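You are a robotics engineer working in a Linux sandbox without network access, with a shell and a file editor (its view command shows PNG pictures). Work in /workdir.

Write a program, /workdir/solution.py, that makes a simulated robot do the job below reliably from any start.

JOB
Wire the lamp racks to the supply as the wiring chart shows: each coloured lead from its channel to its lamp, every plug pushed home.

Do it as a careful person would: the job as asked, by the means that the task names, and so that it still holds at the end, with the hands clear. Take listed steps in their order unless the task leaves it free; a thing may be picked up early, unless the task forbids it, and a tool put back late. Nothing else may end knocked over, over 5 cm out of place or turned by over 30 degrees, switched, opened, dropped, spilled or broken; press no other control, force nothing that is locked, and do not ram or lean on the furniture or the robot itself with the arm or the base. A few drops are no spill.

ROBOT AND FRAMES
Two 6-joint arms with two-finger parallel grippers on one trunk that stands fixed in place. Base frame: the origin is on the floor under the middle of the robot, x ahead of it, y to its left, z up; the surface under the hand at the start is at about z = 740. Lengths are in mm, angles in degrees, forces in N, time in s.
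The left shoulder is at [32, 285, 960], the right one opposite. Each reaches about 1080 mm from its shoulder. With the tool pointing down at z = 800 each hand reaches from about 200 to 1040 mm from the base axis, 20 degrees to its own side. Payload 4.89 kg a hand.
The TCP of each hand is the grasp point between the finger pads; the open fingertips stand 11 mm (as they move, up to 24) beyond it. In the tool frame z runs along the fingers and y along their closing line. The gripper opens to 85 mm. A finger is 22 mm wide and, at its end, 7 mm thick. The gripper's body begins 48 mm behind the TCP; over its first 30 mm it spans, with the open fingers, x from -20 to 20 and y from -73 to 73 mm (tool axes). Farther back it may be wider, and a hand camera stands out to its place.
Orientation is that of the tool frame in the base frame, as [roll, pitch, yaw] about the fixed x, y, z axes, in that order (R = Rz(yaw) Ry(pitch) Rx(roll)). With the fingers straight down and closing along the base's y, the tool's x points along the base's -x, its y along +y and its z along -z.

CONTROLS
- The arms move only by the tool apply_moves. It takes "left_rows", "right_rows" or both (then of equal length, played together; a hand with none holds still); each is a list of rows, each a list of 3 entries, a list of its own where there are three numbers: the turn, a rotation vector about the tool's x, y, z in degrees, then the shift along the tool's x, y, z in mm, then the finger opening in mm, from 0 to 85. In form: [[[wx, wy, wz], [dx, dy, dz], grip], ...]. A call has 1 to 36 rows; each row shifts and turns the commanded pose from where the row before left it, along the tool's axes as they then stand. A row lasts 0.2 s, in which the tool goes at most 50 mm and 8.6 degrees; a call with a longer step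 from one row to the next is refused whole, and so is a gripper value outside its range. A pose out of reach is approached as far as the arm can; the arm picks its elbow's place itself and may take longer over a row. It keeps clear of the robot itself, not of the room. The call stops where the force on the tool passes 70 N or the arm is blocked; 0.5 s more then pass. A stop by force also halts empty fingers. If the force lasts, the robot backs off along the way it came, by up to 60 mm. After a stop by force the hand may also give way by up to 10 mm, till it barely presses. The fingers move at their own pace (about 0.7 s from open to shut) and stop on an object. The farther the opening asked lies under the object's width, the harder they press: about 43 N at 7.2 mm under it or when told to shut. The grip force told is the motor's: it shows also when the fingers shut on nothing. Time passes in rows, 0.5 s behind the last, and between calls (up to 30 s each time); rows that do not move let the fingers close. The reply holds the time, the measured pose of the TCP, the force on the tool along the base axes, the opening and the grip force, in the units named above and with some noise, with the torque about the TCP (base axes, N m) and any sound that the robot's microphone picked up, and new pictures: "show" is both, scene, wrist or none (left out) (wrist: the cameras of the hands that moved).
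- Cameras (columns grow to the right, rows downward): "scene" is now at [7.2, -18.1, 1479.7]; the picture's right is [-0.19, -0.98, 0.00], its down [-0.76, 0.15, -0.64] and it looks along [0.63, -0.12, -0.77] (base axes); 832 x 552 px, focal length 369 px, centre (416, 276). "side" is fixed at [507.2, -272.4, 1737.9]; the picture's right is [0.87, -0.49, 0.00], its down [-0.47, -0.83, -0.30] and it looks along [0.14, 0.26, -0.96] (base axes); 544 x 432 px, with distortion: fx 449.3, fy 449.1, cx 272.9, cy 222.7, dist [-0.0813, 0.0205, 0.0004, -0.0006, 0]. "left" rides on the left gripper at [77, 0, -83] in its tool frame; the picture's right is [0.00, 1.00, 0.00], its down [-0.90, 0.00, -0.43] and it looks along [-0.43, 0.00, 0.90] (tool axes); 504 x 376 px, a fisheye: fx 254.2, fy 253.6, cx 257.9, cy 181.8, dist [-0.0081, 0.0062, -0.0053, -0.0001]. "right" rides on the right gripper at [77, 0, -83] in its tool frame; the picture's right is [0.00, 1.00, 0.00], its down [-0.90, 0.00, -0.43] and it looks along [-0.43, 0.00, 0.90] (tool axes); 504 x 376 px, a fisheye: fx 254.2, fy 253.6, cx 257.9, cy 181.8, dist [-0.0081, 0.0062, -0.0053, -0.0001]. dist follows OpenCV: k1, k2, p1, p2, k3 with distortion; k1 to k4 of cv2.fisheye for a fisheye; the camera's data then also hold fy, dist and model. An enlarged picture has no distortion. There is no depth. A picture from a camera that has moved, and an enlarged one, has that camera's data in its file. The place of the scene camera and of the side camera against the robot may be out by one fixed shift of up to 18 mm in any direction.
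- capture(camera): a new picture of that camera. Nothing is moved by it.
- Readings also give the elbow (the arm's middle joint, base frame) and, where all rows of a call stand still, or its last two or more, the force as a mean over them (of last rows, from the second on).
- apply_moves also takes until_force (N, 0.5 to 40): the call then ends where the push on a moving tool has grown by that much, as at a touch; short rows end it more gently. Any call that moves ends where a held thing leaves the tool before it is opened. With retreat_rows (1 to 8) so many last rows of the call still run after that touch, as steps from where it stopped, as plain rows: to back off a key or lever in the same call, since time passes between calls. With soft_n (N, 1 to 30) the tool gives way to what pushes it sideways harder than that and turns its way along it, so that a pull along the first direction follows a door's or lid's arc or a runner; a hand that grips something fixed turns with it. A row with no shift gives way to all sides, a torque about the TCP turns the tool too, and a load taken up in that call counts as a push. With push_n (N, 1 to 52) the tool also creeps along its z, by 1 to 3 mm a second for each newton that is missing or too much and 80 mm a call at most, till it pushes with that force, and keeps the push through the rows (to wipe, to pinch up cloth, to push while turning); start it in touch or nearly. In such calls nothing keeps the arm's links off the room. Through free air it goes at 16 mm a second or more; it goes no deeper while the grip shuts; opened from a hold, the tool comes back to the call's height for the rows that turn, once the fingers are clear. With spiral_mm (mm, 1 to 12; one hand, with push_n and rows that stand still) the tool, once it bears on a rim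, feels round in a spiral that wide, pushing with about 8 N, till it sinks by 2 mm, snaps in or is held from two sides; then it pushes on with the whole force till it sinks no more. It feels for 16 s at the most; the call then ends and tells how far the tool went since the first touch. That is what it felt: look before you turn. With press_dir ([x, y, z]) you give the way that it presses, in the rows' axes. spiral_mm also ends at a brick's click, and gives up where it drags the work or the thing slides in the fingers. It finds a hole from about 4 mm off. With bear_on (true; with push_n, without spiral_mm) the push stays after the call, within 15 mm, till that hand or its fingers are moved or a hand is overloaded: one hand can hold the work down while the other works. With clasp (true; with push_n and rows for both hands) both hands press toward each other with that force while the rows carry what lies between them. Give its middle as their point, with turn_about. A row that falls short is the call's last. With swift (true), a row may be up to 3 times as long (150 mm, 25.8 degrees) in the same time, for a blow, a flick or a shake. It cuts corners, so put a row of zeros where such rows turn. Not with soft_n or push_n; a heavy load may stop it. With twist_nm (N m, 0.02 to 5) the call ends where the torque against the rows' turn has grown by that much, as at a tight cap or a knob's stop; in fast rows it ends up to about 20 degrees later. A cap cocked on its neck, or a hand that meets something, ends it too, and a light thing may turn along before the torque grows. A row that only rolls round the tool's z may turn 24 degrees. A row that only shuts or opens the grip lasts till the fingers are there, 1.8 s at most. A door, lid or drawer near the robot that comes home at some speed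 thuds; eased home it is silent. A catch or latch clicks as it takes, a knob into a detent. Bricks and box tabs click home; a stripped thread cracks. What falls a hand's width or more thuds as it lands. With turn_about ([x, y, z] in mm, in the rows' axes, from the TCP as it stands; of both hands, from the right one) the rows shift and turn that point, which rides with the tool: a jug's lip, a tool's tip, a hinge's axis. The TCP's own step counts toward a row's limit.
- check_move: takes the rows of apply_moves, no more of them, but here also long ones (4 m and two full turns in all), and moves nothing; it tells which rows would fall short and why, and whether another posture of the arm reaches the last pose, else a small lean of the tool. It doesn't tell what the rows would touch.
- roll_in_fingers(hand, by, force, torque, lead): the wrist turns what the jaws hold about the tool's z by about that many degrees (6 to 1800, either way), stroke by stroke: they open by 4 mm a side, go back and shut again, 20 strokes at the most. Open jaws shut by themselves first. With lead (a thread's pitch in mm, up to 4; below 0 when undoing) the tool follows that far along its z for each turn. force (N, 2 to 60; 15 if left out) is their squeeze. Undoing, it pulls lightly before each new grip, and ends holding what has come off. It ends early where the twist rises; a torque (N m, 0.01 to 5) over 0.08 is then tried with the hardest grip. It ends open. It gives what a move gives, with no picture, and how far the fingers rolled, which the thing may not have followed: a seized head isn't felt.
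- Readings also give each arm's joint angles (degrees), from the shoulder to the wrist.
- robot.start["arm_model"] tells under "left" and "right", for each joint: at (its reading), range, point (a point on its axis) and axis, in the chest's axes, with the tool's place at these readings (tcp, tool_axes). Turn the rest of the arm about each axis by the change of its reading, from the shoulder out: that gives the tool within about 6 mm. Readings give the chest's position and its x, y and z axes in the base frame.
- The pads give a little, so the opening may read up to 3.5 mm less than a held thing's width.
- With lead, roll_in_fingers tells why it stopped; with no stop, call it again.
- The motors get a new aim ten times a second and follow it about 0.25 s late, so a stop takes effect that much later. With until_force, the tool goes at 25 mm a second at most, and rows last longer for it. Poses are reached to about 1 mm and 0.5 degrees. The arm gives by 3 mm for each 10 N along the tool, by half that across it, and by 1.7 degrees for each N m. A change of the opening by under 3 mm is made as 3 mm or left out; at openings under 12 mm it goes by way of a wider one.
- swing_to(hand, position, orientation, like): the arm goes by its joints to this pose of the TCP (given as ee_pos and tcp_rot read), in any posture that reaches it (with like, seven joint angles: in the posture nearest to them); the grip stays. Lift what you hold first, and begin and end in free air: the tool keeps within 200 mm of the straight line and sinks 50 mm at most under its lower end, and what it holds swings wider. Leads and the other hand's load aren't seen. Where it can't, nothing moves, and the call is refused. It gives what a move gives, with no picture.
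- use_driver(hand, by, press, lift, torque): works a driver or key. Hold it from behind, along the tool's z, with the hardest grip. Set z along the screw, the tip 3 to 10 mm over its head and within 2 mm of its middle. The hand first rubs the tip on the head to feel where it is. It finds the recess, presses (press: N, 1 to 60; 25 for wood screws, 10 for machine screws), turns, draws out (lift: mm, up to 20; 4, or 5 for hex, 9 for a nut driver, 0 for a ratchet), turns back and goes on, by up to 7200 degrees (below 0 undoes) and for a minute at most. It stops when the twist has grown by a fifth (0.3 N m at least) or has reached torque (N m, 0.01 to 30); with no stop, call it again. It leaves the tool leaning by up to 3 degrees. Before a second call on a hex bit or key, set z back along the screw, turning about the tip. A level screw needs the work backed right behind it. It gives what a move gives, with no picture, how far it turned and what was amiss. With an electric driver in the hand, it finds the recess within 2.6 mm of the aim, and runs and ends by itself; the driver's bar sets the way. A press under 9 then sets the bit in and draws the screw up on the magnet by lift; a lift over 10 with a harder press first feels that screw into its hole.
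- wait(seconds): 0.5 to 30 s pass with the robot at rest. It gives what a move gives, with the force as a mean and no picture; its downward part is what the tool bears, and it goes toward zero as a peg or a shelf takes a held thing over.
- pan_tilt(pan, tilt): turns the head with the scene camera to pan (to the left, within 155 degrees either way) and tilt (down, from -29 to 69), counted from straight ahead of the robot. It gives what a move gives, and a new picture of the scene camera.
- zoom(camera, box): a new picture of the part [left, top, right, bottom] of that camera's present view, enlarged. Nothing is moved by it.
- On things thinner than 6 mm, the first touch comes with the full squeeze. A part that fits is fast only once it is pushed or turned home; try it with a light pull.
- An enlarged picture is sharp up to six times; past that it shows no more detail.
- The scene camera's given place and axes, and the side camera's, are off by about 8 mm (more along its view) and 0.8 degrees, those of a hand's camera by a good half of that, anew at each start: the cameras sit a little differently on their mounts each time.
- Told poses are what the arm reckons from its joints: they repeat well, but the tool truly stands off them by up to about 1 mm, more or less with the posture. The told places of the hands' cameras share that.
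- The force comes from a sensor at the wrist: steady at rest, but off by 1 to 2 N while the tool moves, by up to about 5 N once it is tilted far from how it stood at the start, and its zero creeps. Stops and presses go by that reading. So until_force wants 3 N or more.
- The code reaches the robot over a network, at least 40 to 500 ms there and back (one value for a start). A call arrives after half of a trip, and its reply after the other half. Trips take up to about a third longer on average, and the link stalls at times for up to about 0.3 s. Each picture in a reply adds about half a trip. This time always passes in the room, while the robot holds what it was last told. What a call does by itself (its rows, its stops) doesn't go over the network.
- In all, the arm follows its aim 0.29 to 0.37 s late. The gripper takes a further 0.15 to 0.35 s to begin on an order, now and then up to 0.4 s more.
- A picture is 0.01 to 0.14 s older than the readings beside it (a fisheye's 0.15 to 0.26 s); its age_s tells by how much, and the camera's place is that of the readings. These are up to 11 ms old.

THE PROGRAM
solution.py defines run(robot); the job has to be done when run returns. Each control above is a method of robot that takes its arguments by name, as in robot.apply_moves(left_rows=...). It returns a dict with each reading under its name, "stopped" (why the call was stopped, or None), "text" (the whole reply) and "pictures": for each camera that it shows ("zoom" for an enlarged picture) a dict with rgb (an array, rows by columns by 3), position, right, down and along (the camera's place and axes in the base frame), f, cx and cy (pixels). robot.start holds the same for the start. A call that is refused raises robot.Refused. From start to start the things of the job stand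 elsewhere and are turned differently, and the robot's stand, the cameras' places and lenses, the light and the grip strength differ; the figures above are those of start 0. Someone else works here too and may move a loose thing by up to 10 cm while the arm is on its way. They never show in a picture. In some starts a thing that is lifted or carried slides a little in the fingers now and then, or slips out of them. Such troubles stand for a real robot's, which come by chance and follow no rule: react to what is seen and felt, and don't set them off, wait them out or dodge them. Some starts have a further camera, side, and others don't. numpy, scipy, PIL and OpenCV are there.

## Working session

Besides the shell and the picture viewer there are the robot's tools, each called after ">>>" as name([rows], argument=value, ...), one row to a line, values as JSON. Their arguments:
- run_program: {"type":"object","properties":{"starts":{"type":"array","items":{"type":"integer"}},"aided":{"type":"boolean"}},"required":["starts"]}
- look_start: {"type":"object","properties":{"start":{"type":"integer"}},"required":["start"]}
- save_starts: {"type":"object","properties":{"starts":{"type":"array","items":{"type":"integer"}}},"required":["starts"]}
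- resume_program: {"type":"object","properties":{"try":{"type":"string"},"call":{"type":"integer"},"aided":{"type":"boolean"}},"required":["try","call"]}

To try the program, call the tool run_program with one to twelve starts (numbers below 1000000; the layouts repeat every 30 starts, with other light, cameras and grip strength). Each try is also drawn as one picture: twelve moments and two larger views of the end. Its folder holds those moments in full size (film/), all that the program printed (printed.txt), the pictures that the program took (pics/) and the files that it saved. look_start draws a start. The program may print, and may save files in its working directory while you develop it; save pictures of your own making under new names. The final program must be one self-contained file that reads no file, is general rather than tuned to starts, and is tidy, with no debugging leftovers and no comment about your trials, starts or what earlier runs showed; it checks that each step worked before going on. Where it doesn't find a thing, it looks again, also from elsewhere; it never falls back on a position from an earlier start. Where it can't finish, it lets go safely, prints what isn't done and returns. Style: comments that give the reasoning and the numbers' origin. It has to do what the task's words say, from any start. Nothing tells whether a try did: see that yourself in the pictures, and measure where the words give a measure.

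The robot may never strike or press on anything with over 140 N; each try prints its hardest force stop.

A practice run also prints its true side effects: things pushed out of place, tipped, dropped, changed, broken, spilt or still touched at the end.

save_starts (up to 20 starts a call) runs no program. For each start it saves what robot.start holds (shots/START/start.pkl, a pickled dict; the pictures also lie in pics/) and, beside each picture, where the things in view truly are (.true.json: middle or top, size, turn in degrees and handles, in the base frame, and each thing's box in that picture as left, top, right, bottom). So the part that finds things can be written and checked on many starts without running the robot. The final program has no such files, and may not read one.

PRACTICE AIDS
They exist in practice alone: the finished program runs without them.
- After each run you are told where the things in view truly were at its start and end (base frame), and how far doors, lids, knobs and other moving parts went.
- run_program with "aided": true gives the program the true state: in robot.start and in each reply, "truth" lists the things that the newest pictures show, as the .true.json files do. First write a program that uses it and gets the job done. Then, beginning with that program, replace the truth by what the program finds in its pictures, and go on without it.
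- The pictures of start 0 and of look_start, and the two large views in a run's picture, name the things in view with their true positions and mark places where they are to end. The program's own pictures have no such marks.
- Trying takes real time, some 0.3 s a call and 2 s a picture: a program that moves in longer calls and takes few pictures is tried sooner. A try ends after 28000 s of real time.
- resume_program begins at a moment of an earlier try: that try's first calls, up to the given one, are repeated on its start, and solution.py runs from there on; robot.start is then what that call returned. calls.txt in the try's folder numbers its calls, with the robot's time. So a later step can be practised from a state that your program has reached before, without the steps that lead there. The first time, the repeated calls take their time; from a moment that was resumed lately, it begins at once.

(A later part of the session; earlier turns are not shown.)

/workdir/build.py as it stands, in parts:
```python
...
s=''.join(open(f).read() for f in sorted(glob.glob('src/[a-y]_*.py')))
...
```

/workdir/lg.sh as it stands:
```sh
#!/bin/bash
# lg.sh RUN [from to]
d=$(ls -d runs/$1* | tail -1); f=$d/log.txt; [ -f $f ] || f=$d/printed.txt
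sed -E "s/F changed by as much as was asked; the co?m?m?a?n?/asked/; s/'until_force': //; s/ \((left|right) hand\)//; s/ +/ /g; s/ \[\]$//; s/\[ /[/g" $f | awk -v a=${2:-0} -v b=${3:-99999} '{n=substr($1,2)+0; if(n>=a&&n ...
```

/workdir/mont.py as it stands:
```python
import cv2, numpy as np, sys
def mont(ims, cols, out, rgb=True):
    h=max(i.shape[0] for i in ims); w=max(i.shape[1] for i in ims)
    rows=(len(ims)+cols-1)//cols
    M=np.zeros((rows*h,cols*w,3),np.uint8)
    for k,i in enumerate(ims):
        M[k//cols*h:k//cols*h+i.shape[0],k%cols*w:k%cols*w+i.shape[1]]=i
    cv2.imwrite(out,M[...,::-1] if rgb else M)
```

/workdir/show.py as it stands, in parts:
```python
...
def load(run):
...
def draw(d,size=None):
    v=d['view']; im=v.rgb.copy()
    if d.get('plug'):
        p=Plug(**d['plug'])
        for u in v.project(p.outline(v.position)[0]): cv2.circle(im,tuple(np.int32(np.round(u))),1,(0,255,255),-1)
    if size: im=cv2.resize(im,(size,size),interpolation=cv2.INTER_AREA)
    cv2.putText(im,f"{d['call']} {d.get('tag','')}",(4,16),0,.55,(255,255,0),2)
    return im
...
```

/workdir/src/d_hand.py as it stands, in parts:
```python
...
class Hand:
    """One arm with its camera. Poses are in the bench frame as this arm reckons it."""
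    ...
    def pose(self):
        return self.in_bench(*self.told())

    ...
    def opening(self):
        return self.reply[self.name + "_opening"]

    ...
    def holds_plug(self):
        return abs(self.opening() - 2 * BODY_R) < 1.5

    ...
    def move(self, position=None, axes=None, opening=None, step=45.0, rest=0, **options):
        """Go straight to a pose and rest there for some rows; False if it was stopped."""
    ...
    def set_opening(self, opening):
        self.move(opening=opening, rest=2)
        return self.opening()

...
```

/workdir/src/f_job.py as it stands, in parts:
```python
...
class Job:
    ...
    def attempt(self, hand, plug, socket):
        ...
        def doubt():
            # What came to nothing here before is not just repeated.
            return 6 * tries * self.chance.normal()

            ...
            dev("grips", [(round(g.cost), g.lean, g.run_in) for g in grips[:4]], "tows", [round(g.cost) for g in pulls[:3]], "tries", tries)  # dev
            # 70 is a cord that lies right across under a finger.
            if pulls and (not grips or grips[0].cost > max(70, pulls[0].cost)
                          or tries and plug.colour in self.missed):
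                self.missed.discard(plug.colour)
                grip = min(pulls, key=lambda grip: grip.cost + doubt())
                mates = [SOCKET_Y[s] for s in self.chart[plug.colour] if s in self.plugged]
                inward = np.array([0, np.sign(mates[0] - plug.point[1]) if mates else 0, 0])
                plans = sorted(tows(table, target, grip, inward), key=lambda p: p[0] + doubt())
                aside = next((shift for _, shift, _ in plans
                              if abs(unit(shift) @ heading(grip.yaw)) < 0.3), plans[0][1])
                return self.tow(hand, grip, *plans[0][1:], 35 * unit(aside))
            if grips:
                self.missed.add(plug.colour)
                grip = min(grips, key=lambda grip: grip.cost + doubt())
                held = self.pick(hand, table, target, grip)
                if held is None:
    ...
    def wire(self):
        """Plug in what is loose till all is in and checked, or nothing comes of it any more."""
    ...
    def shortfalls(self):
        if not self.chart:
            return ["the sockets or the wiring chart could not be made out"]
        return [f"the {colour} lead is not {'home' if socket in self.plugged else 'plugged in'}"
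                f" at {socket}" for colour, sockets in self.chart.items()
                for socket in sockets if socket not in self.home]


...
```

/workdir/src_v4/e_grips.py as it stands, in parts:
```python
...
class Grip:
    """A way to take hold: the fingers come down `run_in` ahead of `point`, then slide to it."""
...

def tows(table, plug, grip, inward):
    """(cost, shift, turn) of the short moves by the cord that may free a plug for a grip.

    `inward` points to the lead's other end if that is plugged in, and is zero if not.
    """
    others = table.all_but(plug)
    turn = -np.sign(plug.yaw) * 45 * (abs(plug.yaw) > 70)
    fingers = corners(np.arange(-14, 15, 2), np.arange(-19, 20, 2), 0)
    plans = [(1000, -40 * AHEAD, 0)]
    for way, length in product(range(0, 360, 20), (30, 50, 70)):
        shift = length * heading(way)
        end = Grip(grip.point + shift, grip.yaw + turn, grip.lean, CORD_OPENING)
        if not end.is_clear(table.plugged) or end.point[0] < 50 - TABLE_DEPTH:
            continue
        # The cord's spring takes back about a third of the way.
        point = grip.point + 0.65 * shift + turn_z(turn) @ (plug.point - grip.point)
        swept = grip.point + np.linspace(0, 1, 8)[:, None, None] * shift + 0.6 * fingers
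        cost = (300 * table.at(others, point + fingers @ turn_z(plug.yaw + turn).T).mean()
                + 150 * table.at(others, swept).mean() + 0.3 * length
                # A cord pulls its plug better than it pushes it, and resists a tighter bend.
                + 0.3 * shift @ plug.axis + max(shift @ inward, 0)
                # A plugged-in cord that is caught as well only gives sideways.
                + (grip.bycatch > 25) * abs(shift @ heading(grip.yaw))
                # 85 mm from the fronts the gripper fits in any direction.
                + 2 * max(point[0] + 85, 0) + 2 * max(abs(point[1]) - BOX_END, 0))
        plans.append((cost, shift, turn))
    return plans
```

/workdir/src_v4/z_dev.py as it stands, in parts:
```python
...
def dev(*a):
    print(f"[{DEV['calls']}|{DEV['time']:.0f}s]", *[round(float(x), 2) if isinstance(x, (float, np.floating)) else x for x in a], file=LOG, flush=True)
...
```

View /workdir/v/a.png

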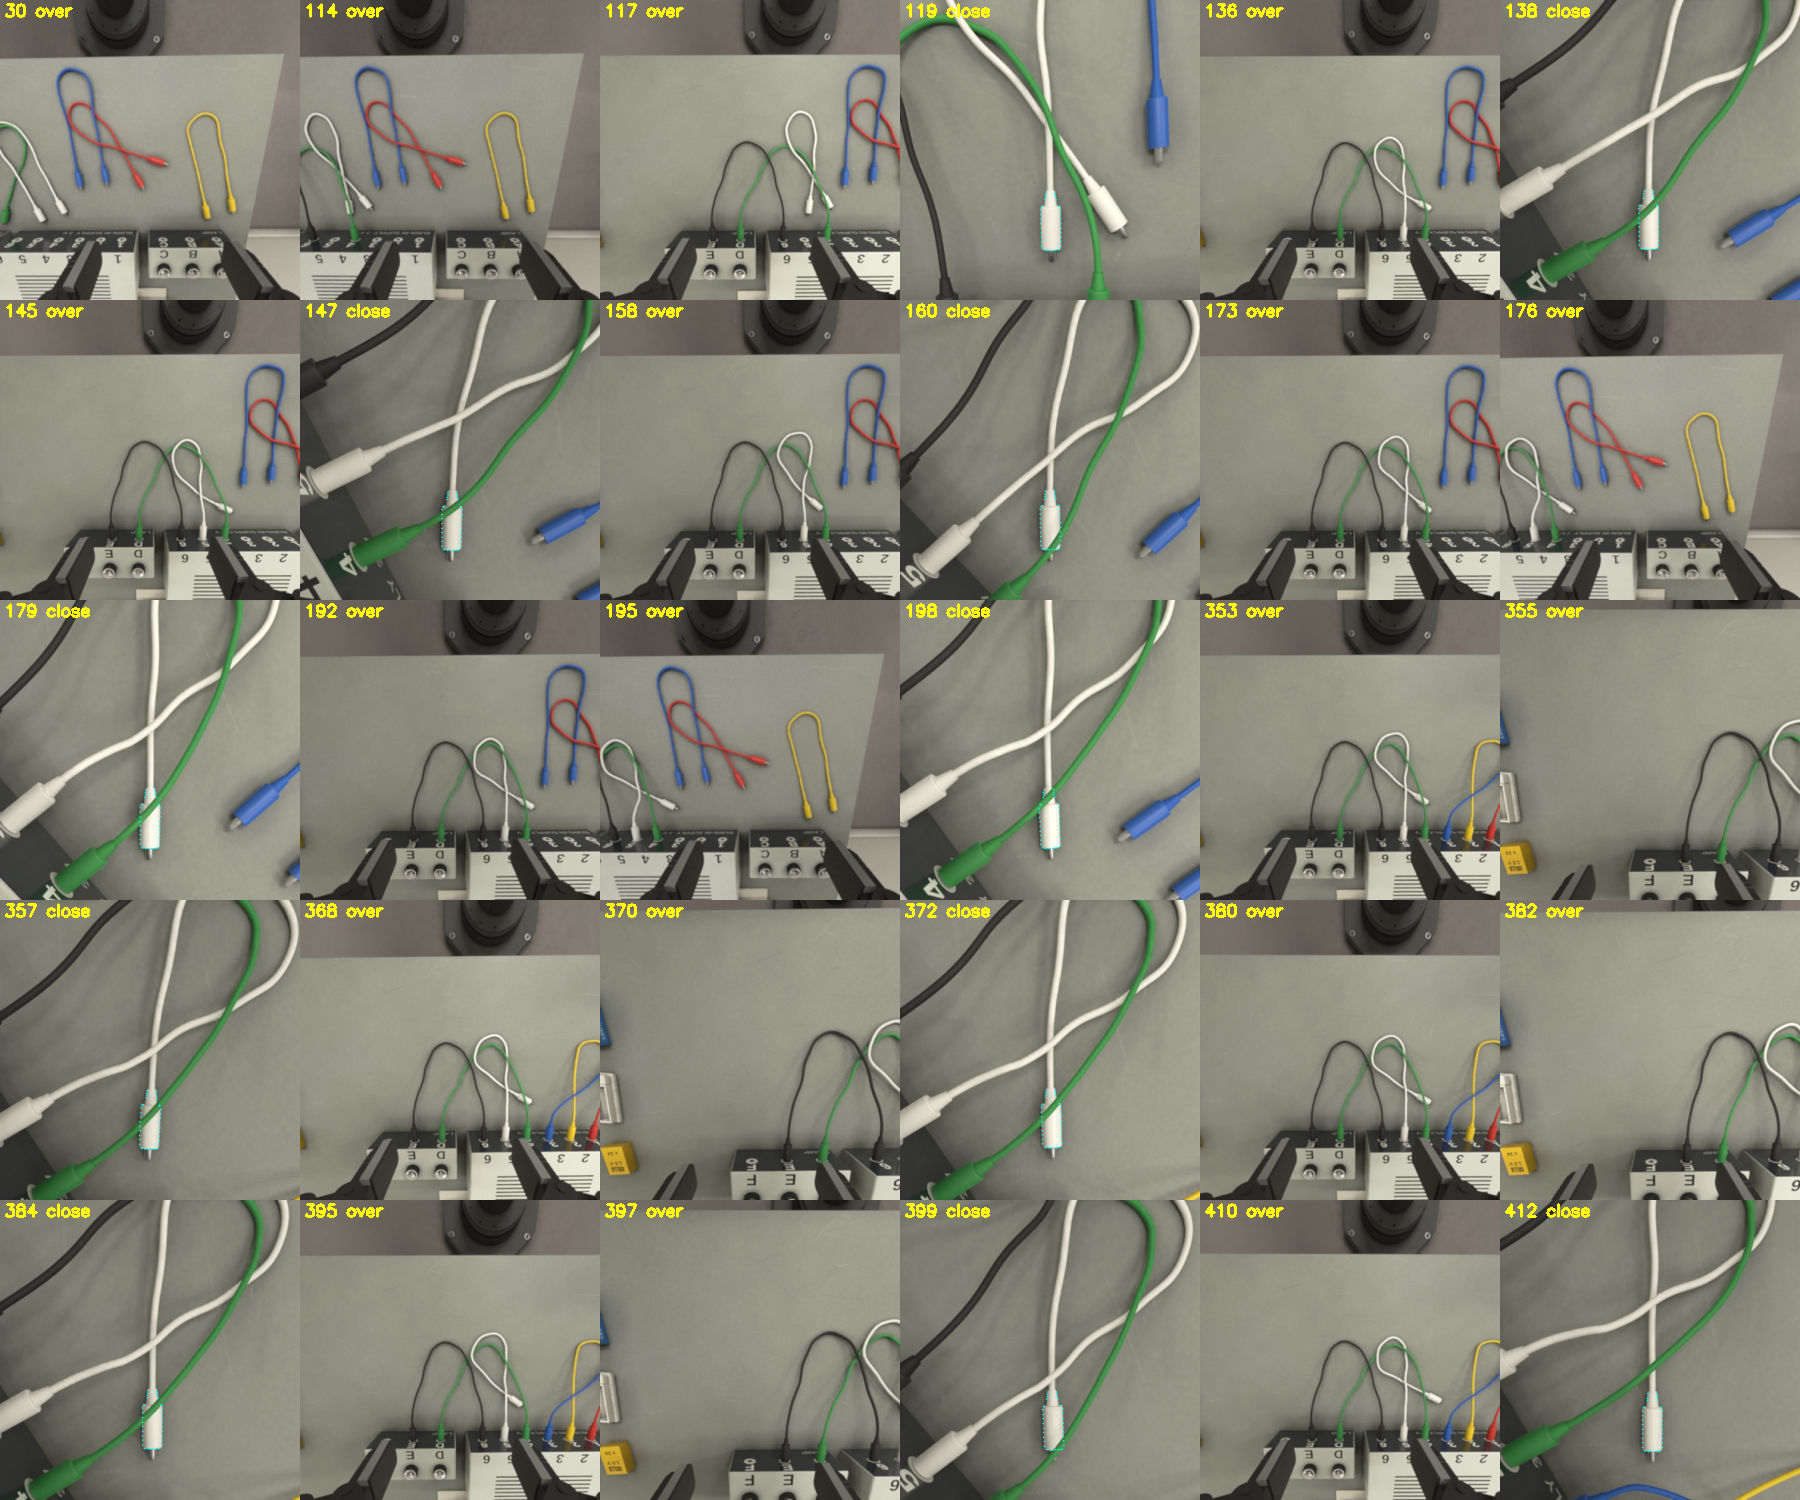

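```bash
cd /workdir && W=170 ./lg.sh 025_start76 174 345 | grep -v "check \|grips\|touch\|down\|before"; python3 - <<'EOF'
import sys; sys.argv=['x']
exec(open('show.py').read().split("if __name__")[0])
V=load('runs/025_start76')
V=[d for d in V if d.get('tag') in('over','close','check') and (178<=d['call']<=400)]
print(len(V))
mont([draw(d,300) for d in V[:24]],6,'v/a.png')
EOF
```

```text
[175|432s] move l [-22. 22.3 67.8] aim [-10.9 22.4 68.2] F [-3. 0.9 0.2] op 12.8 ASTRAY {30.0} st 24: asked ['heard: snap']
[175|432s] pushed 30.0 [13.6 0.1 -0.8] [-3. 0.9 0.2] True
[178|445s] move l [-451. 441.3 273.4] aim [-449.3 442. 280. ] F [-0.5 0.2 0.1] op 19.6 ASTRAY {}
[180|449s] option green 4 [-159.8 -154.8] 24 0.97 (100, 12, 0) 728
[180|449s] option green D [-135.8 -208.2] 24 0.98 (18, 12, -25) 566
[180|449s] option white 5 [-122.2 -66. ] 20 0.99 (0, 12, 0) 700
[180|449s] option white F [-103.8 -119. ] 20 1.0 (0, 12, 0) 560
[180|449s] option black 6 [-44.2 -191.5] 2 0.95 (0, 12, 0) 433
[180|449s] option black E [-41.2 -248. ] 6 0.95 (0, 12, 0) 569
[180|449s] ===== black 6
[182|452s] close [-44.3 -191.1 6.5] 2.65 [1.0, 0.79]
[189|466s] grip 12.8 44.8
[195|485s] move r [-21.8 -110.2 68. ] aim [-11. -110.1 68.4] F [-4.2 -3.1 1.1] op 12.8 ASTRAY {30.0} st 23: asked ['heard: snap']
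[195|485s] pushed 30.0 [12.3 -0.9 0.2] [-4.2 -3.1 1.1] True
[199|497s] option green 4 [-159.5 -155. ] 24 0.97 (104, 12, 0) 534
[199|497s] option green D [-134. -203.] 18 0.98 (8, 12, 15) 324
[199|497s] option white 5 [-122.5 -66. ] 20 0.99 (0, 12, 0) 718
[199|497s] option black E [-36. -249.5] -6 0.95 (0, 12, 0) -664
[199|497s] ===== black E
[201|500s] close [-38.9 -249.3 6.4] -6.88 [1.0, 0.76]
[208|514s] grip 12.8 44.7
[214|530s] move r [-21.3 -250.7 68.4] aim [-10.7 -250.5 68.8] F [-3.9 -0.8 0.9] op 12.8 ASTRAY {30.0} st 23: asked ['heard: snap']
[214|530s] pushed 30.0 [13.4 -0.7 0.5] [-3.9 -0.8 0.9] True
[218|542s] option green 4 [-160.2 -154.8] 22 0.94 (121, 12, 35) 538
[218|542s] option green D [-138.5 -191.5] 30 0.98 (1, 12, 0) 276
[218|542s] option white 5 [-122.8 -66. ] 20 0.99 (1, 12, 0) 723
[218|542s] ===== green D
[220|545s] close [-139.3 -191.5 6.5] 30.43 [1.0, 0.68]
[227|558s] grip 12.8 45.2
[233|576s] move r [-21.3 -195.5 67.9] aim [-10.7 -195.5 68.2] F [-4.8 -1.2 0.1] op 12.8 ASTRAY {30.0} st 23: asked ['heard: snap']
[233|576s] pushed 30.0 [13.3 0.8 -0.3] [-4.8 -1.2 0.1] True
[237|589s] option white 5 [-122. -65.5] 20 0.99 (1, 12, 0) 249
[237|589s] option white F [-103.5 -118. ] 16 0.8 (0, 12, 0) 104
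[237|589s] ===== white F
[239|591s] close [-103.2 -118.1 6.5] 16.69 [0.74, 0.45]
[248|608s] grip 12.8 44.8
[250|619s] move r [-85.2 -265.3 95.1] aim [-80. -305. 95.7] F [0.9 1.2 -1.2] op 12.8 ASTRAY {7.0} st 28: asked
[255|632s] move r [-92.2 -263.4 95.5] aim [-70. -263.7 240. ] F [0.9 1.3 -0.8] op 19.6 ASTRAY {5} st 12: asked
[257|636s] move r [-80.5 -253.5 112.7] aim [-70. -253.7 240. ] F [0.8 1.9 -2.3] op 20.0 ASTRAY {5} st 6: asked
[259|640s] move r [-71.7 -241.6 138.6] aim [-70. -242.2 240. ] F [0.5 1. -2. ] op 19.6 ASTRAY {5} st 8: asked
[264|652s] option green 4 [-154. -119.] 82 0.97 (7, 12, -15) -517
[264|652s] option white 5 [-120. -66.2] 40 0.98 (7, 12, -15) 704
[264|652s] option white F [-80.5 -263.8] -20 0.97 (59, 12, -45) 830
[264|652s] ===== green 4
[266|656s] close [-154.4 -119.6 6.4] 80.69 [1.0, 0.68]
[274|671s] grip 12.8 44.8
[281|694s] move r [-22.2 -22.4 68.3] aim [-11.2 -22.4 68.3] F [-4.4 -2.9 0.3] op 12.8 ASTRAY {30.0} st 23: asked ['heard: snap']
[281|694s] pushed 30.0 [13.8 -0.3 0.8] [-4.4 -2.9 0.3] True
[285|706s] option white 5 [-118.2 -64.8] 28 0.82 (30, 12, -45) 354
[285|706s] option white F [-92. -241.2] -48 0.93 (72, 12, -15) 394
[285|706s] ===== white 5
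[287|709s] close [-118.4 -65. 6.5] 29.1 [1.0, 0.68]
[295|726s] grip 12.8 44.9
[302|748s] move r [-22. -66.3 68.2] aim [-11.3 -66.6 68.5] F [-4.3 -1.6 0.1] op 12.8 ASTRAY {30.0} st 24: asked ['heard: snap']
[302|748s] pushed 30.0 [13.7 0.3 -0.8] [-4.3 -1.6 0.1] True
[306|760s] option white F [-91.2 -239.5] -46 0.92 (66, 12, -15) -346
[306|760s] ===== white F
[308|763s] close [-91. -238.6 6.5] -46.8 [0.82, 0.5]
[316|777s] grip 13.2 44.9
[318|785s] move r [-80.7 -298.7 94.8] aim [-80. -305. 95.7] F [2.7 3.7 -3.3] op 12.8 ASTRAY {7.0} st 17: asked
[322|795s] move r [-32.6 -305.9 67.4] aim [-19. -306.2 67.4] F [-3.7 -0.3 1.2] op 12.8 ASTRAY {30.0} st 20: asked
[322|795s] pushed 30.0 [11. 0.5 0.3] [-3.7 -0.3 1.2] False
[324|797s] stalled [8.1 -0.1 -1.1]
[326|800s] press [6.7 0.1 -0.6] 1.22 -3.08 0.97
[330|810s] move r [-41.6 -305.2 60.2] aim [-16.5 -305. 62.6] F [-2.4 -1. -0.5] op 7.6 ASTRAY {40} st 18: asked ['heard: snap']
[330|810s] pressed [-41.6 -305.2 60.2] [-2.4 -1. -0.5] True
[332|814s] move r [-45.3 -305. 86.7] aim [-70. -305.4 240. ] F [0. 0.7 -1.2] op 20.0 ASTRAY {5} st 7: asked
[334|817s] move r [-47.7 -293.1 102.2] aim [-70. -293.4 240. ] F [-0.6 0.6 -2.4] op 20.0 ASTRAY {5} st 6: asked
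[336|820s] move r [-50.9 -277.9 109.2] aim [-70. -279. 240.] F [0.2 -1.1 -1.9] op 20.0 ASTRAY {5} st 4: asked
[338|823s] move r [-51.6 -290.7 113.7] aim [-70. -289.9 240. ] F [0.8 -0.6 0.2] op 20.0 ASTRAY {5} st 4: asked
18
```

View /workdir/v/a.png

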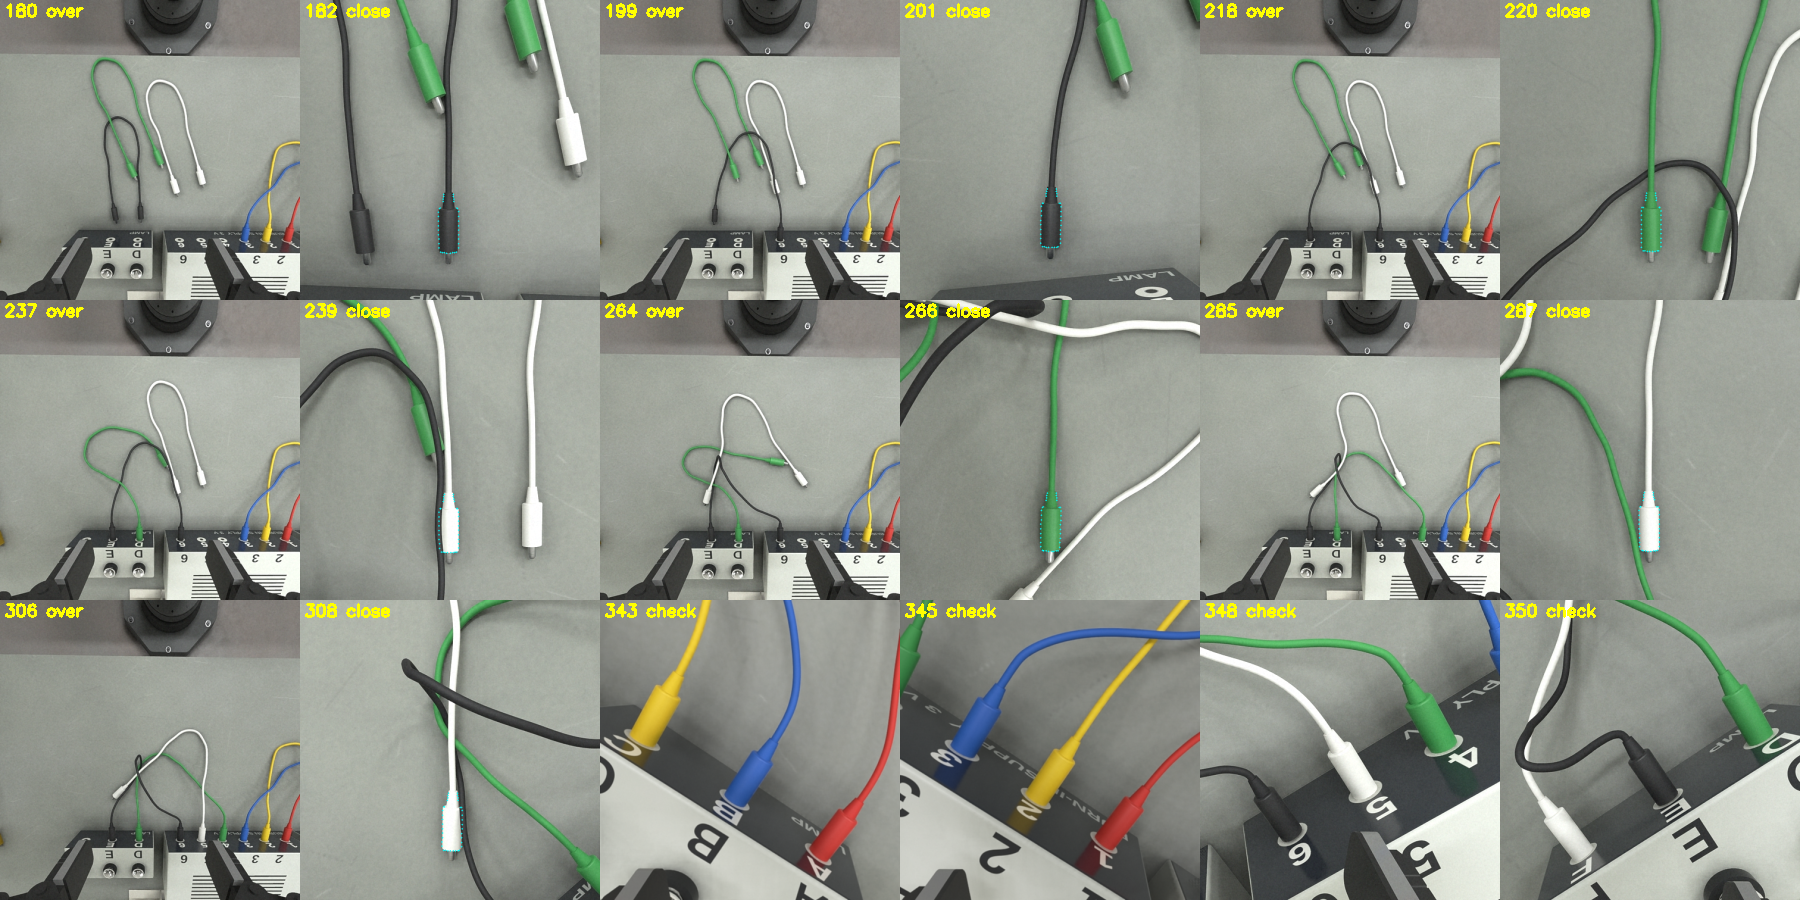

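```bash
cd /workdir && python3 - <<'EOF'
p='src/e_grips.py'; s=open(p).read()
def rep(old,new):
    global s
    assert s.count(old)==1,old; s=s.replace(old,new)
rep('''def tows(table, plug, grip, inward):
    """(cost, shift, turn) of the short moves by the cord that may free a plug for a grip.

    `inward` points to the lead's other end if that is plugged in, and is zero if not.
    """''','''def tows(table, plug, grip, inward, tries):
    """(cost, shift, turn) of the short moves by the cord that may free a plug for a grip.

    `inward` points to the lead's other end if that is plugged in, and is zero if not.
    """
    # A plug that is still here after some tries springs back all the way from a short move.
    stretch = 1 + 0.3 * min(tries, 4)''')
rep('''        end = Grip(grip.point + shift, grip.yaw''','''        end = Grip(grip.point + stretch * shift, grip.yaw''')
rep('''        swept = grip.point + np.linspace(0, 1, 8)[:, None, None] * shift + 0.6 * fingers''','''        swept = np.linspace(grip.point, end.point, 8)[:, None] + 0.6 * fingers''')
rep('''        plans.append((cost, shift, turn))''','''        plans.append((cost, stretch * shift, turn))''')
open(p,'w').write(s)
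p='src/f_job.py'; s=open(p).read()
rep('''                plans = sorted(tows(table, target, grip, inward), key=lambda p: p[0] + doubt())''','''                plans = sorted(tows(table, target, grip, inward, tries),
                               key=lambda plan: plan[0] + doubt())''')
open(p,'w').write(s)
EOF
python3 build.py resume 025_start82 134
```

```text
state of call 134 of [27, 50, 69, 92, 111, 134, 143, 156, 171, 190, 207, 229, 248, 272, 285, 305, 329, 350, 366, 378, 393, 408, 428]
1493 lines
```

>>> resume_program(try="025_start82", call=134)

```text
start 82: the program ran to its end; ended at 1067 s after 276 calls; force stops 0; side effects: none; picture: runs/026_start82/film.png
truly, at the start (base frame, mm): red lead middle [629.0, 62.0, 745.0]; red plug middle [675.0, 164.0, 746.0], turned 163.0 degrees; red plug middle [714.0, 125.0, 747.0], turned 118.0 degrees; yellow lead middle [668.0, 268.0, 743.0]; yellow plug middle [768.0, 327.0, 746.0], turned -73.0 degrees; yellow plug middle [784.0, 273.0, 746.0], turned -73.0 degrees; blue lead middle [595.0, 17.0, 744.0]; blue plug middle [702.0, 56.0, 746.0], turned -83.0 degrees; blue plug middle [711.0, -1.0, 746.0], turned -85.0 degrees; green lead middle [680.0, -152.0, 744.0]; green plug middle [792.0, -181.0, 746.0], turned -115.0 degrees; green plug middle [766.0, -228.0, 746.0], turned -117.0 degrees; white lead middle [675.0, -112.0, 744.0]; white plug middle [771.0, -48.0, 746.0], turned -70.0 degrees; white plug middle [789.0, -101.0, 747.0], turned -72.0 degrees; black lead middle [542.0, -231.0, 743.0]
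truly, at the end (base frame, mm): red lead middle [737.0, 177.0, 775.0]; red plug middle [816.0, 285.0, 788.0], turned 91.0 degrees; red plug middle [816.0, 90.0, 788.0], turned 89.0 degrees; yellow lead middle [711.0, 101.0, 764.0]; yellow plug middle [816.0, 175.0, 788.0], turned -90.0 degrees; yellow plug middle [816.0, 46.0, 788.0], turned -90.0 degrees; blue lead middle [738.0, 122.0, 775.0]; blue plug middle [816.0, 2.0, 788.0], turned -91.0 degrees; blue plug middle [816.0, 230.0, 788.0], turned -89.0 degrees; green lead middle [740.0, -154.0, 775.0]; green plug middle [816.0, -42.0, 788.0], turned -90.0 degrees; green plug middle [816.0, -215.0, 787.0], turned -91.0 degrees; white lead middle [751.0, -199.0, 785.0]; white plug middle [816.0, -325.0, 788.0], turned 89.0 degrees; white plug middle [816.0, -86.0, 788.0], turned 90.0 degrees; black lead middle [712.0, -212.0, 766.0]
[]
```

```bash
cd /workdir && python3 sm.py 026; W=170 ./lg.sh 026_start82 130 260 | grep -v "check \|option\|touch\|down\|before\|=====" | head -50; python3 - <<'EOF'
import sys; sys.argv=['x']
exec(open('show.py').read().split("if __name__")[0])
V=load('runs/026_start82')
V=[d for d in V if d.get('tag') in('over',) and d['hand']=='right']
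print(len(V))
mont([draw(d,360) for d in V[:10]],5,'v/a.png')
EOF
```

```text
026_start82 [410|1066s] sq (31.4, 32.7) []
    whiF@136:Th whiF@146:TffK whiF@161:TfK whiF@179:TffK whiF@198:TffK whiF@217:T whiF@231:r+ yel2@252:+ yelC@271:+ redA@290:r+ red1@310:r+ bluB@331:+ blu3@350:+pp
    gaps first 4:1.0 F:0.5 | last D:0.5 | n 33
[138|325s] close [-59.6 -12.1 6.5] 61.78 [0.97, 0.63]
[138|325s] grips [] tows [23, 25, 29] tries 0
[138|325s] tow [-80.4 -50.9 2. ] 61.78 22 15.0 0.0 by [-70. 0. 0.] -0.0 aside [-32.9 12. 0. ]
[142|334s] towed 15.0
[148|352s] close [-52.3 -9.2 6.5] 64.72 [0.97, 0.63]
[148|352s] grips [] tows [25, 29, 32] tries 1
[148|352s] tow [-106.9 -96.9 2. ] 48.72 0 27.0 0.0 by [-91. 0. 0.] -0.0 aside [-26.8 22.5 0. ]
[155|370s] move r [-174.2 -96.9 28.7] aim [-197.6 -97.1 27.1] F [4.2 0.6 1.5] op 2.4 ASTRAY {7.0} st 17: asked
[157|374s] move r [-176.6 -92.7 28.8] aim [-199.5 -74.2 29.7] F [6.4 1.6 1.9] op 3.1 ASTRAY {7.0} st 4: asked
[157|374s] forked
[157|374s] towed 3.1
[163|393s] close [-66.7 -29.8 6.5] 52.25 [0.87, 0.58]
[163|393s] grips [(92, 12, -45), (97, 12, -35), (101, 12, -45), (121, 12, -25)] tows [22, 24, 25] tries 1
[163|393s] tow [-100. -72.3 2. ] 20.25 0 27.7 0.0 by [-49.8 41.8 0. ] -0.0 aside [-17.5 30.3 0. ]
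[170|408s] move r [-105.4 -66. 27.5] aim [-149.8 -30.4 27.1] F [4.3 -0.4 2.9] op 3.1 ASTRAY {7.0} st 4: asked
[172|414s] forked
[172|414s] towed 7.7
[182|444s] close [-60.9 -11.4 6.5] 53.64 [0.89, 0.68]
[182|444s] grips [(128, 22, -45), (131, 12, -35), (154, 12, -25), (156, 22, -35)] tows [25, 27, 28] tries 2
[182|444s] tow [-98.8 -63. 2. ] 23.64 0 27.7 0.0 by [-75.2 27.4 0. ] -0.0 aside [-17.5 30.3 0. ]
[189|459s] move r [-103.1 -61.5 26.8] aim [-174.1 -35.7 26.9] F [4.1 -0.3 2.7] op 3.1 ASTRAY {7.0} st 4: asked
[191|464s] move r [-113. -43.6 25.1] aim [-119.7 -31.4 27.2] F [1.6 -1.4 1.2] op 6.3 ASTRAY {7.0} st 7: asked
[191|464s] forked
[191|464s] towed 6.3
[201|494s] close [-52.5 -13.7 6.5] 44.72 [0.92, 0.66]
[201|494s] grips [] tows [25, 28, 29] tries 3
[201|494s] tow [-124.3 -88.7 2. ] 54.72 22 15.0 0.0 by [-72.8 61.1 0. ] -0.0 aside [-26.8 22.5 0. ]
[208|511s] move r [-172.1 -61.4 30.2] aim [-202.5 -36. 29.3] F [4.7 -0.2 2.1] op 2.8 ASTRAY {7.0} st 14: asked
[210|515s] move r [-173.2 -59.3 29.8] aim [-197.9 -39.1 30.4] F [5.1 0.5 2.1] op 6.3 ASTRAY {7.0} st 3: asked
[210|515s] forked
[210|515s] towed 6.3
[220|546s] close [-69.3 1.8 6.5] 58.64 [1.0, 0.68]
[220|546s] grips [] tows [32, 34, 36] tries 2
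[220|546s] tow [-121.7 -87.9 2. ] 64.64 0 15.0 0.0 by [-48. 0. 0.] -0.0 aside [-32.9 12. 0. ]
[227|563s] towed 2.4
[233|582s] close [-83.5 -10.2 6.5] 69.7 [0.92, 0.71]
[233|582s] grips [(12, 12, 15), (26, 22, 25), (29, 12, 15), (30, 22, 35)] tows [24, 26, 28] tries 1
[241|598s] grip 12.9 31.8
[247|625s] move r [-22.3 -304.6 68.1] aim [-13.5 -304.5 68.1] F [-1.6 -0.3 0.2] op 12.9 ASTRAY {22.259999999999998} st 22: asked ['heard: snap']
[247|625s] pushed 22.26 [14.1 0.7 0.1] [-1.6 -0.3 0.2] True
[254|644s] close [-46.3 293.3 6.5] 16.63 [1.0, 0.68]
[254|644s] grips [(0, 12, 0), (6, 12, -15), (6, 12, 15), (10, 12, -25)] tows [0, 4, 4] tries 0
7
```

View /workdir/v/a.png

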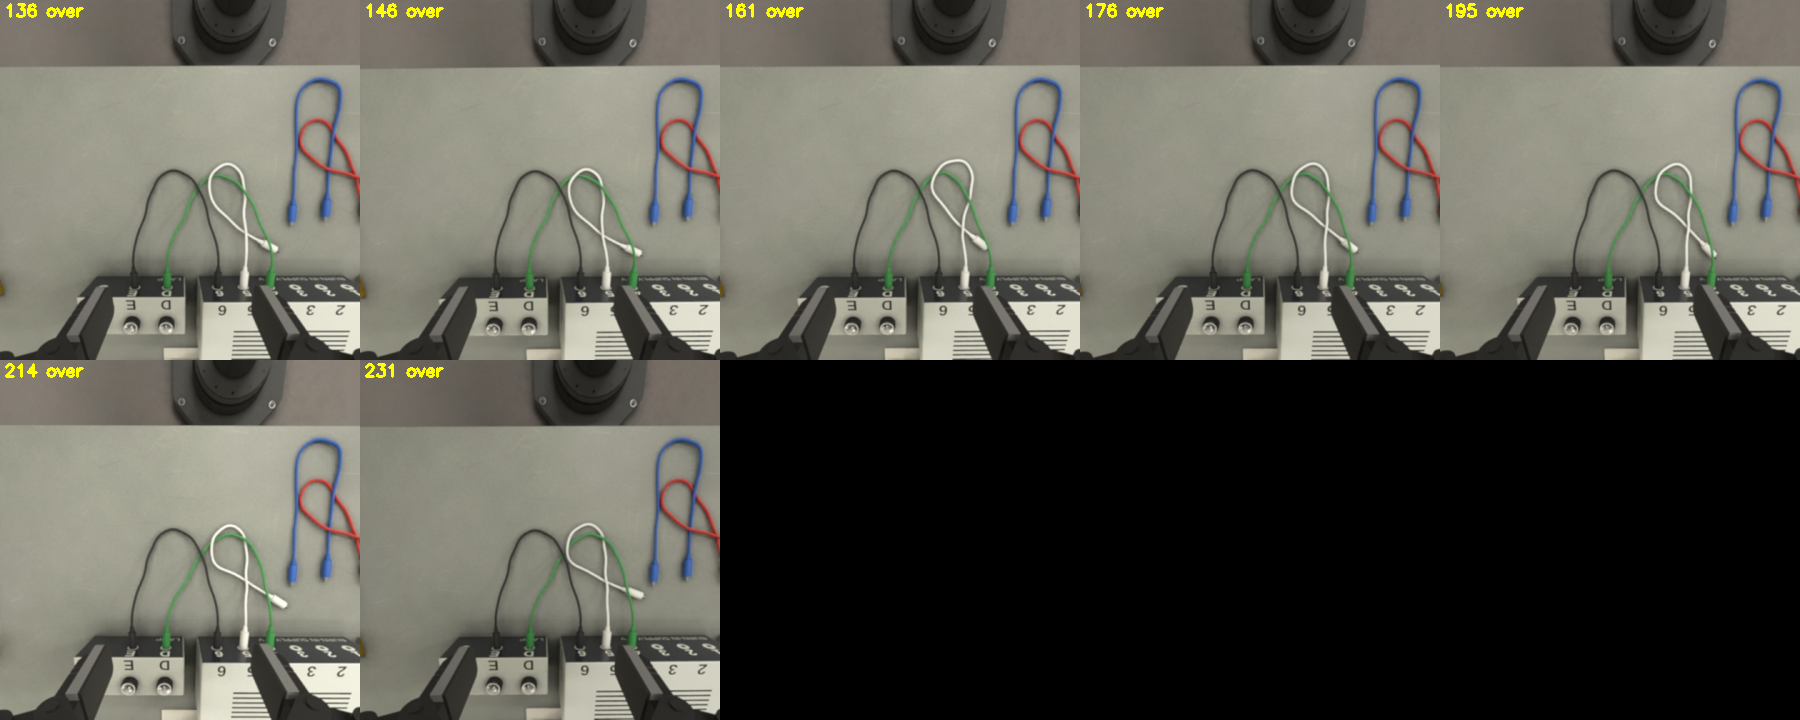

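```bash
cd /workdir && cat > t16.py <<'EOF'
import glob,re,numpy as np
num=lambda s:[float(x) for x in re.findall(r'-?\d+\.?\d*',s)]
mv=[];jumps=[];sc=[]
for d in sorted(glob.glob('runs/0[12][0-9]_*')):
    if d[5:8]<'018' or d[5:8] in('022','023','024','026'): continue
    try: L=open(d+'/log.txt').read().splitlines()
    except OSError: continue
    prev=None;opts={}
    for l in L:
        b=l.split('] ',1)[1].strip()
        if b.startswith('option'):
            w=b.split(); opts[w[1],w[2]]=num(b.split('[')[1].split(']')[0])
        if b.startswith('====='): cur=tuple(b.split()[1:3])
        if b=='close': jumps.append((d[5:],l.split()[0],cur,'none'))
        if b.startswith('before') and prev=='grip':
            m=num(b.split('moved')[1].split(']')[0]); r=num(b.split('moved')[1].split(']')[1])
            mv.append((np.linalg.norm(m),d[5:],l.split()[0],cur,m,r[:3]))
        if not b.startswith('move'): prev=b.split()[0]
mv.sort(key=lambda x:-x[0])
print(len(mv))
for x in mv[:14]: print(x[1:],round(x[0],1))
print('low score',[x[1:] for x in mv if x[5][2]<0.5][:10])
print('pitch',sorted((round(abs(x[5][1])) for x in mv))[-12:],'yaw',sorted((round(abs(x[5][0])) for x in mv))[-12:])
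print(jumps)
EOF
python3 t16.py; grep -l "left the tool\|slip" runs/*/log.txt; grep -h "heard" runs/0[12]*/log.txt | grep -o "heard: [a-z ,]*" | sort | uniq -c
```

```text
554
('021_start37', '[192|458s]', ('green', 'D'), [6.3, 0.3, 0.6], [-0.16, -1.07, 0.61]) 6.3
('019_start10', '[1843|4137s]', ('white', '5'), [5.0, -0.8, 0.3], [1.64, 3.09, 0.58]) 5.1
('019_start10', '[921|2011s]', ('blue', 'B'), [3.8, -0.2, -0.8], [0.37, -5.5, 0.74]) 3.9
('019_start10', '[125|256s]', ('green', 'D'), [3.1, -1.1, -1.3], [0.36, -4.73, 0.66]) 3.5
('019_start10', '[1885|4237s]', ('green', '4'), [2.8, -1.2, -1.4], [0.8, -7.48, 0.53]) 3.4
('021_start53', '[88|195s]', ('black', '6'), [-3.3, -0.3, -0.1], [-0.97, -1.03, 0.63]) 3.3
('020_start18', '[129|307s]', ('black', 'E'), [2.6, -0.1, -1.2], [-0.03, 1.42, 0.79]) 2.9
('020_start12', '[328|760s]', ('green', '4'), [-2.5, -0.1, -1.0], [0.36, -2.89, 0.55]) 2.7
('019_start13', '[108|272s]', ('black', 'E'), [2.3, 0.5, -0.6], [-0.06, 2.46, 0.76]) 2.4
('019_start26', '[252|628s]', ('yellow', 'C'), [2.2, 0.1, -1.0], [0.04, -2.18, 0.66]) 2.4
('018_start1', '[370|936s]', ('green', 'D'), [2.2, 0.5, 0.7], [-0.81, -1.14, 0.82]) 2.4
('019_start10', '[2031|4580s]', ('green', '4'), [-1.4, -1.1, -1.4], [1.36, -6.8, 0.53]) 2.3
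('019_start10', '[574|1265s]', ('white', '5'), [1.9, -1.0, -0.6], [1.25, -4.98, 0.74]) 2.2
('020_start23', '[320|833s]', ('green', '4'), [2.2, -0.2, -0.1], [0.12, -7.08, 0.74]) 2.2
low score [('019_start10', '[820|1797s]', ('red', 'A'), [-0.8, -0.2, -0.0], [-0.16, 2.33, 0.32]), ('019_start28', '[103|236s]', ('white', '5'), [-0.2, 0.7, -0.1], [-0.01, -0.69, 0.45]), ('018_start2', '[148|350s]', ('green', 'D'), [-0.2, 0.5, -0.1], [-0.66, -0.37, 0.42]), ('020_start9', '[208|443s]', ('red', '1'), [0.2, 0.4, 0.1], [-0.25, -0.32, 0.42]), ('019_start13', '[281|767s]', ('green', 'D'), [0.1, 0.3, -0.2], [-0.16, -1.55, 0.47])]
pitch [3, 3, 3, 3, 4, 5, 5, 6, 6, 7, 7, 7] yaw [1, 1, 1, 1, 1, 1, 1, 1, 1, 1, 2, 2]
[('020_start14', '[338|738s]', ('red', 'A'), 'none'), ('021_start53', '[314|774s]', ('white', 'F'), 'none'), ('021_start59', '[293|667s]', ('blue', 'B'), 'none'), ('021_start59', '[299|673s]', ('blue', 'B'), 'none')]
      2 heard: pop
    531 heard: snap
```

```bash
cd /workdir && cat > p5.py <<'EOF'
def probe(job, left, right):
    rng = np.random.default_rng(int(job.hands[0].origin[0] * 10))
    feel = Hand.feel
    def slippy(self, position, axes=None, **o):
        if self.holds_plug() and rng.random() < 0.16:
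            here = self.pose()[0]
            feel(self, here + rng.uniform(0.2, 0.9) * (position - here))
            self.set_opening(26); self.set_opening(0)
            dev("DROP left the tool", self.pose()[0], self.opening())
            return False
        return feel(self, position, axes, **o)
    Hand.feel = slippy
    job.wire(); print(job.shortfalls())
EOF
python3 build.py probe 025_start61 27 p5.py; sed -n 24,28p runs/025_start61/calls.txt
```

```text
state of call 27 of [27, 51, 70, 93, 112, 137, 150, 169, 189, 208, 227, 246, 265, 278, 299]
1507 lines
24 35.1 s apply_moves
25 35.2 s zoom
26 37.1 s apply_moves
27 37.2 s zoom
28 40.9 s apply_moves
```

>>> resume_program(try="025_start61", call=27)

```text
start 61: the program ran to its end; ended at 1018 s after 416 calls; force stops 0; side effects: none; picture: runs/027_start61/film.png
truly, at the start (base frame, mm): red lead middle [601.0, 233.0, 743.0]; red plug middle [702.0, 299.0, 746.0], turned -69.0 degrees; red plug middle [713.0, 235.0, 746.0], turned -73.0 degrees; yellow lead middle [659.0, 298.0, 744.0]; yellow plug middle [777.0, 333.0, 746.0], turned -81.0 degrees; yellow plug middle [763.0, 267.0, 746.0], turned -90.0 degrees; blue lead middle [650.0, 146.0, 743.0]; blue plug middle [759.0, 181.0, 746.0], turned -86.0 degrees; blue plug middle [763.0, 125.0, 746.0], turned -86.0 degrees; green lead middle [673.0, -79.0, 743.0]; green plug middle [789.0, -79.0, 746.0], turned -104.0 degrees; green plug middle [775.0, -133.0, 746.0], turned -104.0 degrees; white lead middle [665.0, 41.0, 743.0]; white plug middle [778.0, 60.0, 746.0], turned -95.0 degrees; white plug middle [774.0, 4.0, 746.0], turned -95.0 degrees; black lead middle [669.0, -235.0, 743.0]
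truly, at the end (base frame, mm): red lead middle [716.0, 289.0, 765.0]; red plug middle [816.0, 385.0, 788.0], turned -90.0 degrees; red plug middle [816.0, 190.0, 788.0], turned -91.0 degrees; yellow lead middle [709.0, 211.0, 765.0]; yellow plug middle [816.0, 275.0, 788.0], turned -90.0 degrees; yellow plug middle [816.0, 146.0, 788.0], turned -91.0 degrees; blue lead middle [721.0, 215.0, 770.0]; blue plug middle [816.0, 330.0, 788.0], turned -90.0 degrees; blue plug middle [816.0, 102.0, 788.0], turned -90.0 degrees; green lead middle [714.0, -28.0, 765.0]; green plug middle [816.0, 58.0, 788.0], turned -90.0 degrees; green plug middle [816.0, -115.0, 788.0], turned -90.0 degrees; white lead middle [723.0, -104.0, 770.0]; white plug middle [816.0, 14.0, 788.0], turned -91.0 degrees; white plug middle [816.0, -225.0, 787.0], turned -91.0 degrees; black lead middle [710.0, -100.0, 764.0]
[]
```

```bash
cd /workdir && python3 sm.py 027; grep DROP runs/027*/log.txt
```

```text
027_start61 [443|1018s] sq (42.2, 43.2) []
    yel2@33:+ yelC@53:+ redA@75:+ red1@95:+ bluB@117:rS bluB@141:T bluB@158:S gre4@178:+ greD@197:+ bla6@220:+ blaE@239:+ whiF@262:S blu3@284:+ bluB@304:r+ whiF@326:+ whi5@345:S whi5@363:T whi5@376:raS whi5@395:T whi5@408:-P
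    gaps first | last | n 12
[131|281s] DROP left the tool [-91.4  98.6  27.9] 12.9
[171|373s] DROP left the tool [-126.   125.9   44.9] 0.0
[276|636s] DROP left the tool [ -56.3 -304.4   77.2] 0.0
[359|827s] DROP left the tool [-61.6 -66.3  77.3] 0.0
[391|896s] DROP left the tool [-141.5  -87.4   61.1] 0.0
```

```bash
cd /workdir && python3 build.py probe 025_start75 27 p5.py
```

```text
state of call 27 of [27, 51, 70, 93, 103, 116, 136, 159, 178, 198, 217, 236, 255, 274, 291, 310]
1507 lines
```

>>> resume_program(try="025_start75", call=27)

```text
start 75: the program ran to its end; ended at 1336 s after 528 calls; force stops 0; side effects: none; picture: runs/028_start75/film.png
truly, at the start (base frame, mm): red lead middle [388.0, 173.0, 746.0]; red plug middle [501.0, 140.0, 747.0], turned -112.0 degrees; red plug middle [470.0, 96.0, 746.0], turned -121.0 degrees; yellow lead middle [420.0, 190.0, 744.0]; yellow plug middle [514.0, 256.0, 746.0], turned -70.0 degrees; yellow plug middle [536.0, 204.0, 746.0], turned -68.0 degrees; blue lead middle [487.0, -110.0, 743.0]; blue plug middle [587.0, -44.0, 746.0], turned -69.0 degrees; blue plug middle [598.0, -102.0, 746.0], turned -68.0 degrees; green lead middle [412.0, -184.0, 744.0]; green plug middle [519.0, -213.0, 746.0], turned -118.0 degrees; green plug middle [501.0, -262.0, 746.0], turned -119.0 degrees; white lead middle [395.0, -112.0, 745.0]; white plug middle [519.0, -119.0, 747.0], turned -100.0 degrees; white plug middle [489.0, -154.0, 747.0], turned -95.0 degrees; black lead middle [311.0, -299.0, 741.0]
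truly, at the end (base frame, mm): red lead middle [529.0, 130.0, 785.0]; red plug middle [616.0, 235.0, 788.0], turned 90.0 degrees; red plug middle [616.0, 40.0, 788.0], turned 89.0 degrees; yellow lead middle [520.0, 91.0, 773.0]; yellow plug middle [616.0, 125.0, 788.0], turned -90.0 degrees; yellow plug middle [616.0, -4.0, 788.0], turned -91.0 degrees; blue lead middle [564.0, 20.0, 787.0]; blue plug middle [616.0, 180.0, 788.0], turned -89.0 degrees; blue plug middle [616.0, -48.0, 788.0], turned -89.0 degrees; green lead middle [553.0, -208.0, 783.0]; green plug middle [615.0, -93.0, 788.0], turned -87.0 degrees; green plug middle [616.0, -265.0, 788.0], turned -90.0 degrees; white lead middle [556.0, -219.0, 783.0]; white plug middle [616.0, -135.0, 788.0], turned -93.0 degrees; white plug middle [615.0, -375.0, 787.0], turned -91.0 degrees; black lead middle [512.0, -262.0, 767.0]
[]
```

```bash
cd /workdir && python3 sm.py 028; grep DROP runs/028*/log.txt; python3 build.py probe 025_start73 27 p5.py
```

```text
028_start75 [555|1336s] sq (35.3, 36.3) []
    yel2@33:S yel2@53:T yel2@70:+ yelC@90:+ red1@112:+ redA@132:T redA@145:r-P bluB@177:S bluB@198:?? blu3@208:S bluB@230:?? gre4@240:+ greD@259:+ bla6@282:+ blaE@301:+ whiF@324:TfK bluB@343:?? whiF@353:Th whiF@367:TfK bluB@386:?? whi5@396:TSK whiF@417:a+ whi5@437:T whi5@450:T whi5@463:ra+ blu3@485:-P bluB@512:+p
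    gaps first 4:0.6 5:0.5 F:0.8 | last 4:0.6 5:0.6 F:0.7 | n 24
[46|80s] DROP left the tool [-102.7  270.8   58.2] 0.0
[191|445s] DROP left the tool [-77.3  74.2  96.3] 0.0
[223|515s] DROP left the tool [-52.6  22.8  74.2] 0.0
[407|950s] DROP left the tool [-112.2   -4.4   25.3] 3.6
state of call 27 of [27, 51, 70, 101, 120, 143, 170, 190, 219, 238, 257, 270, 289, 302, 322]
1507 lines
```

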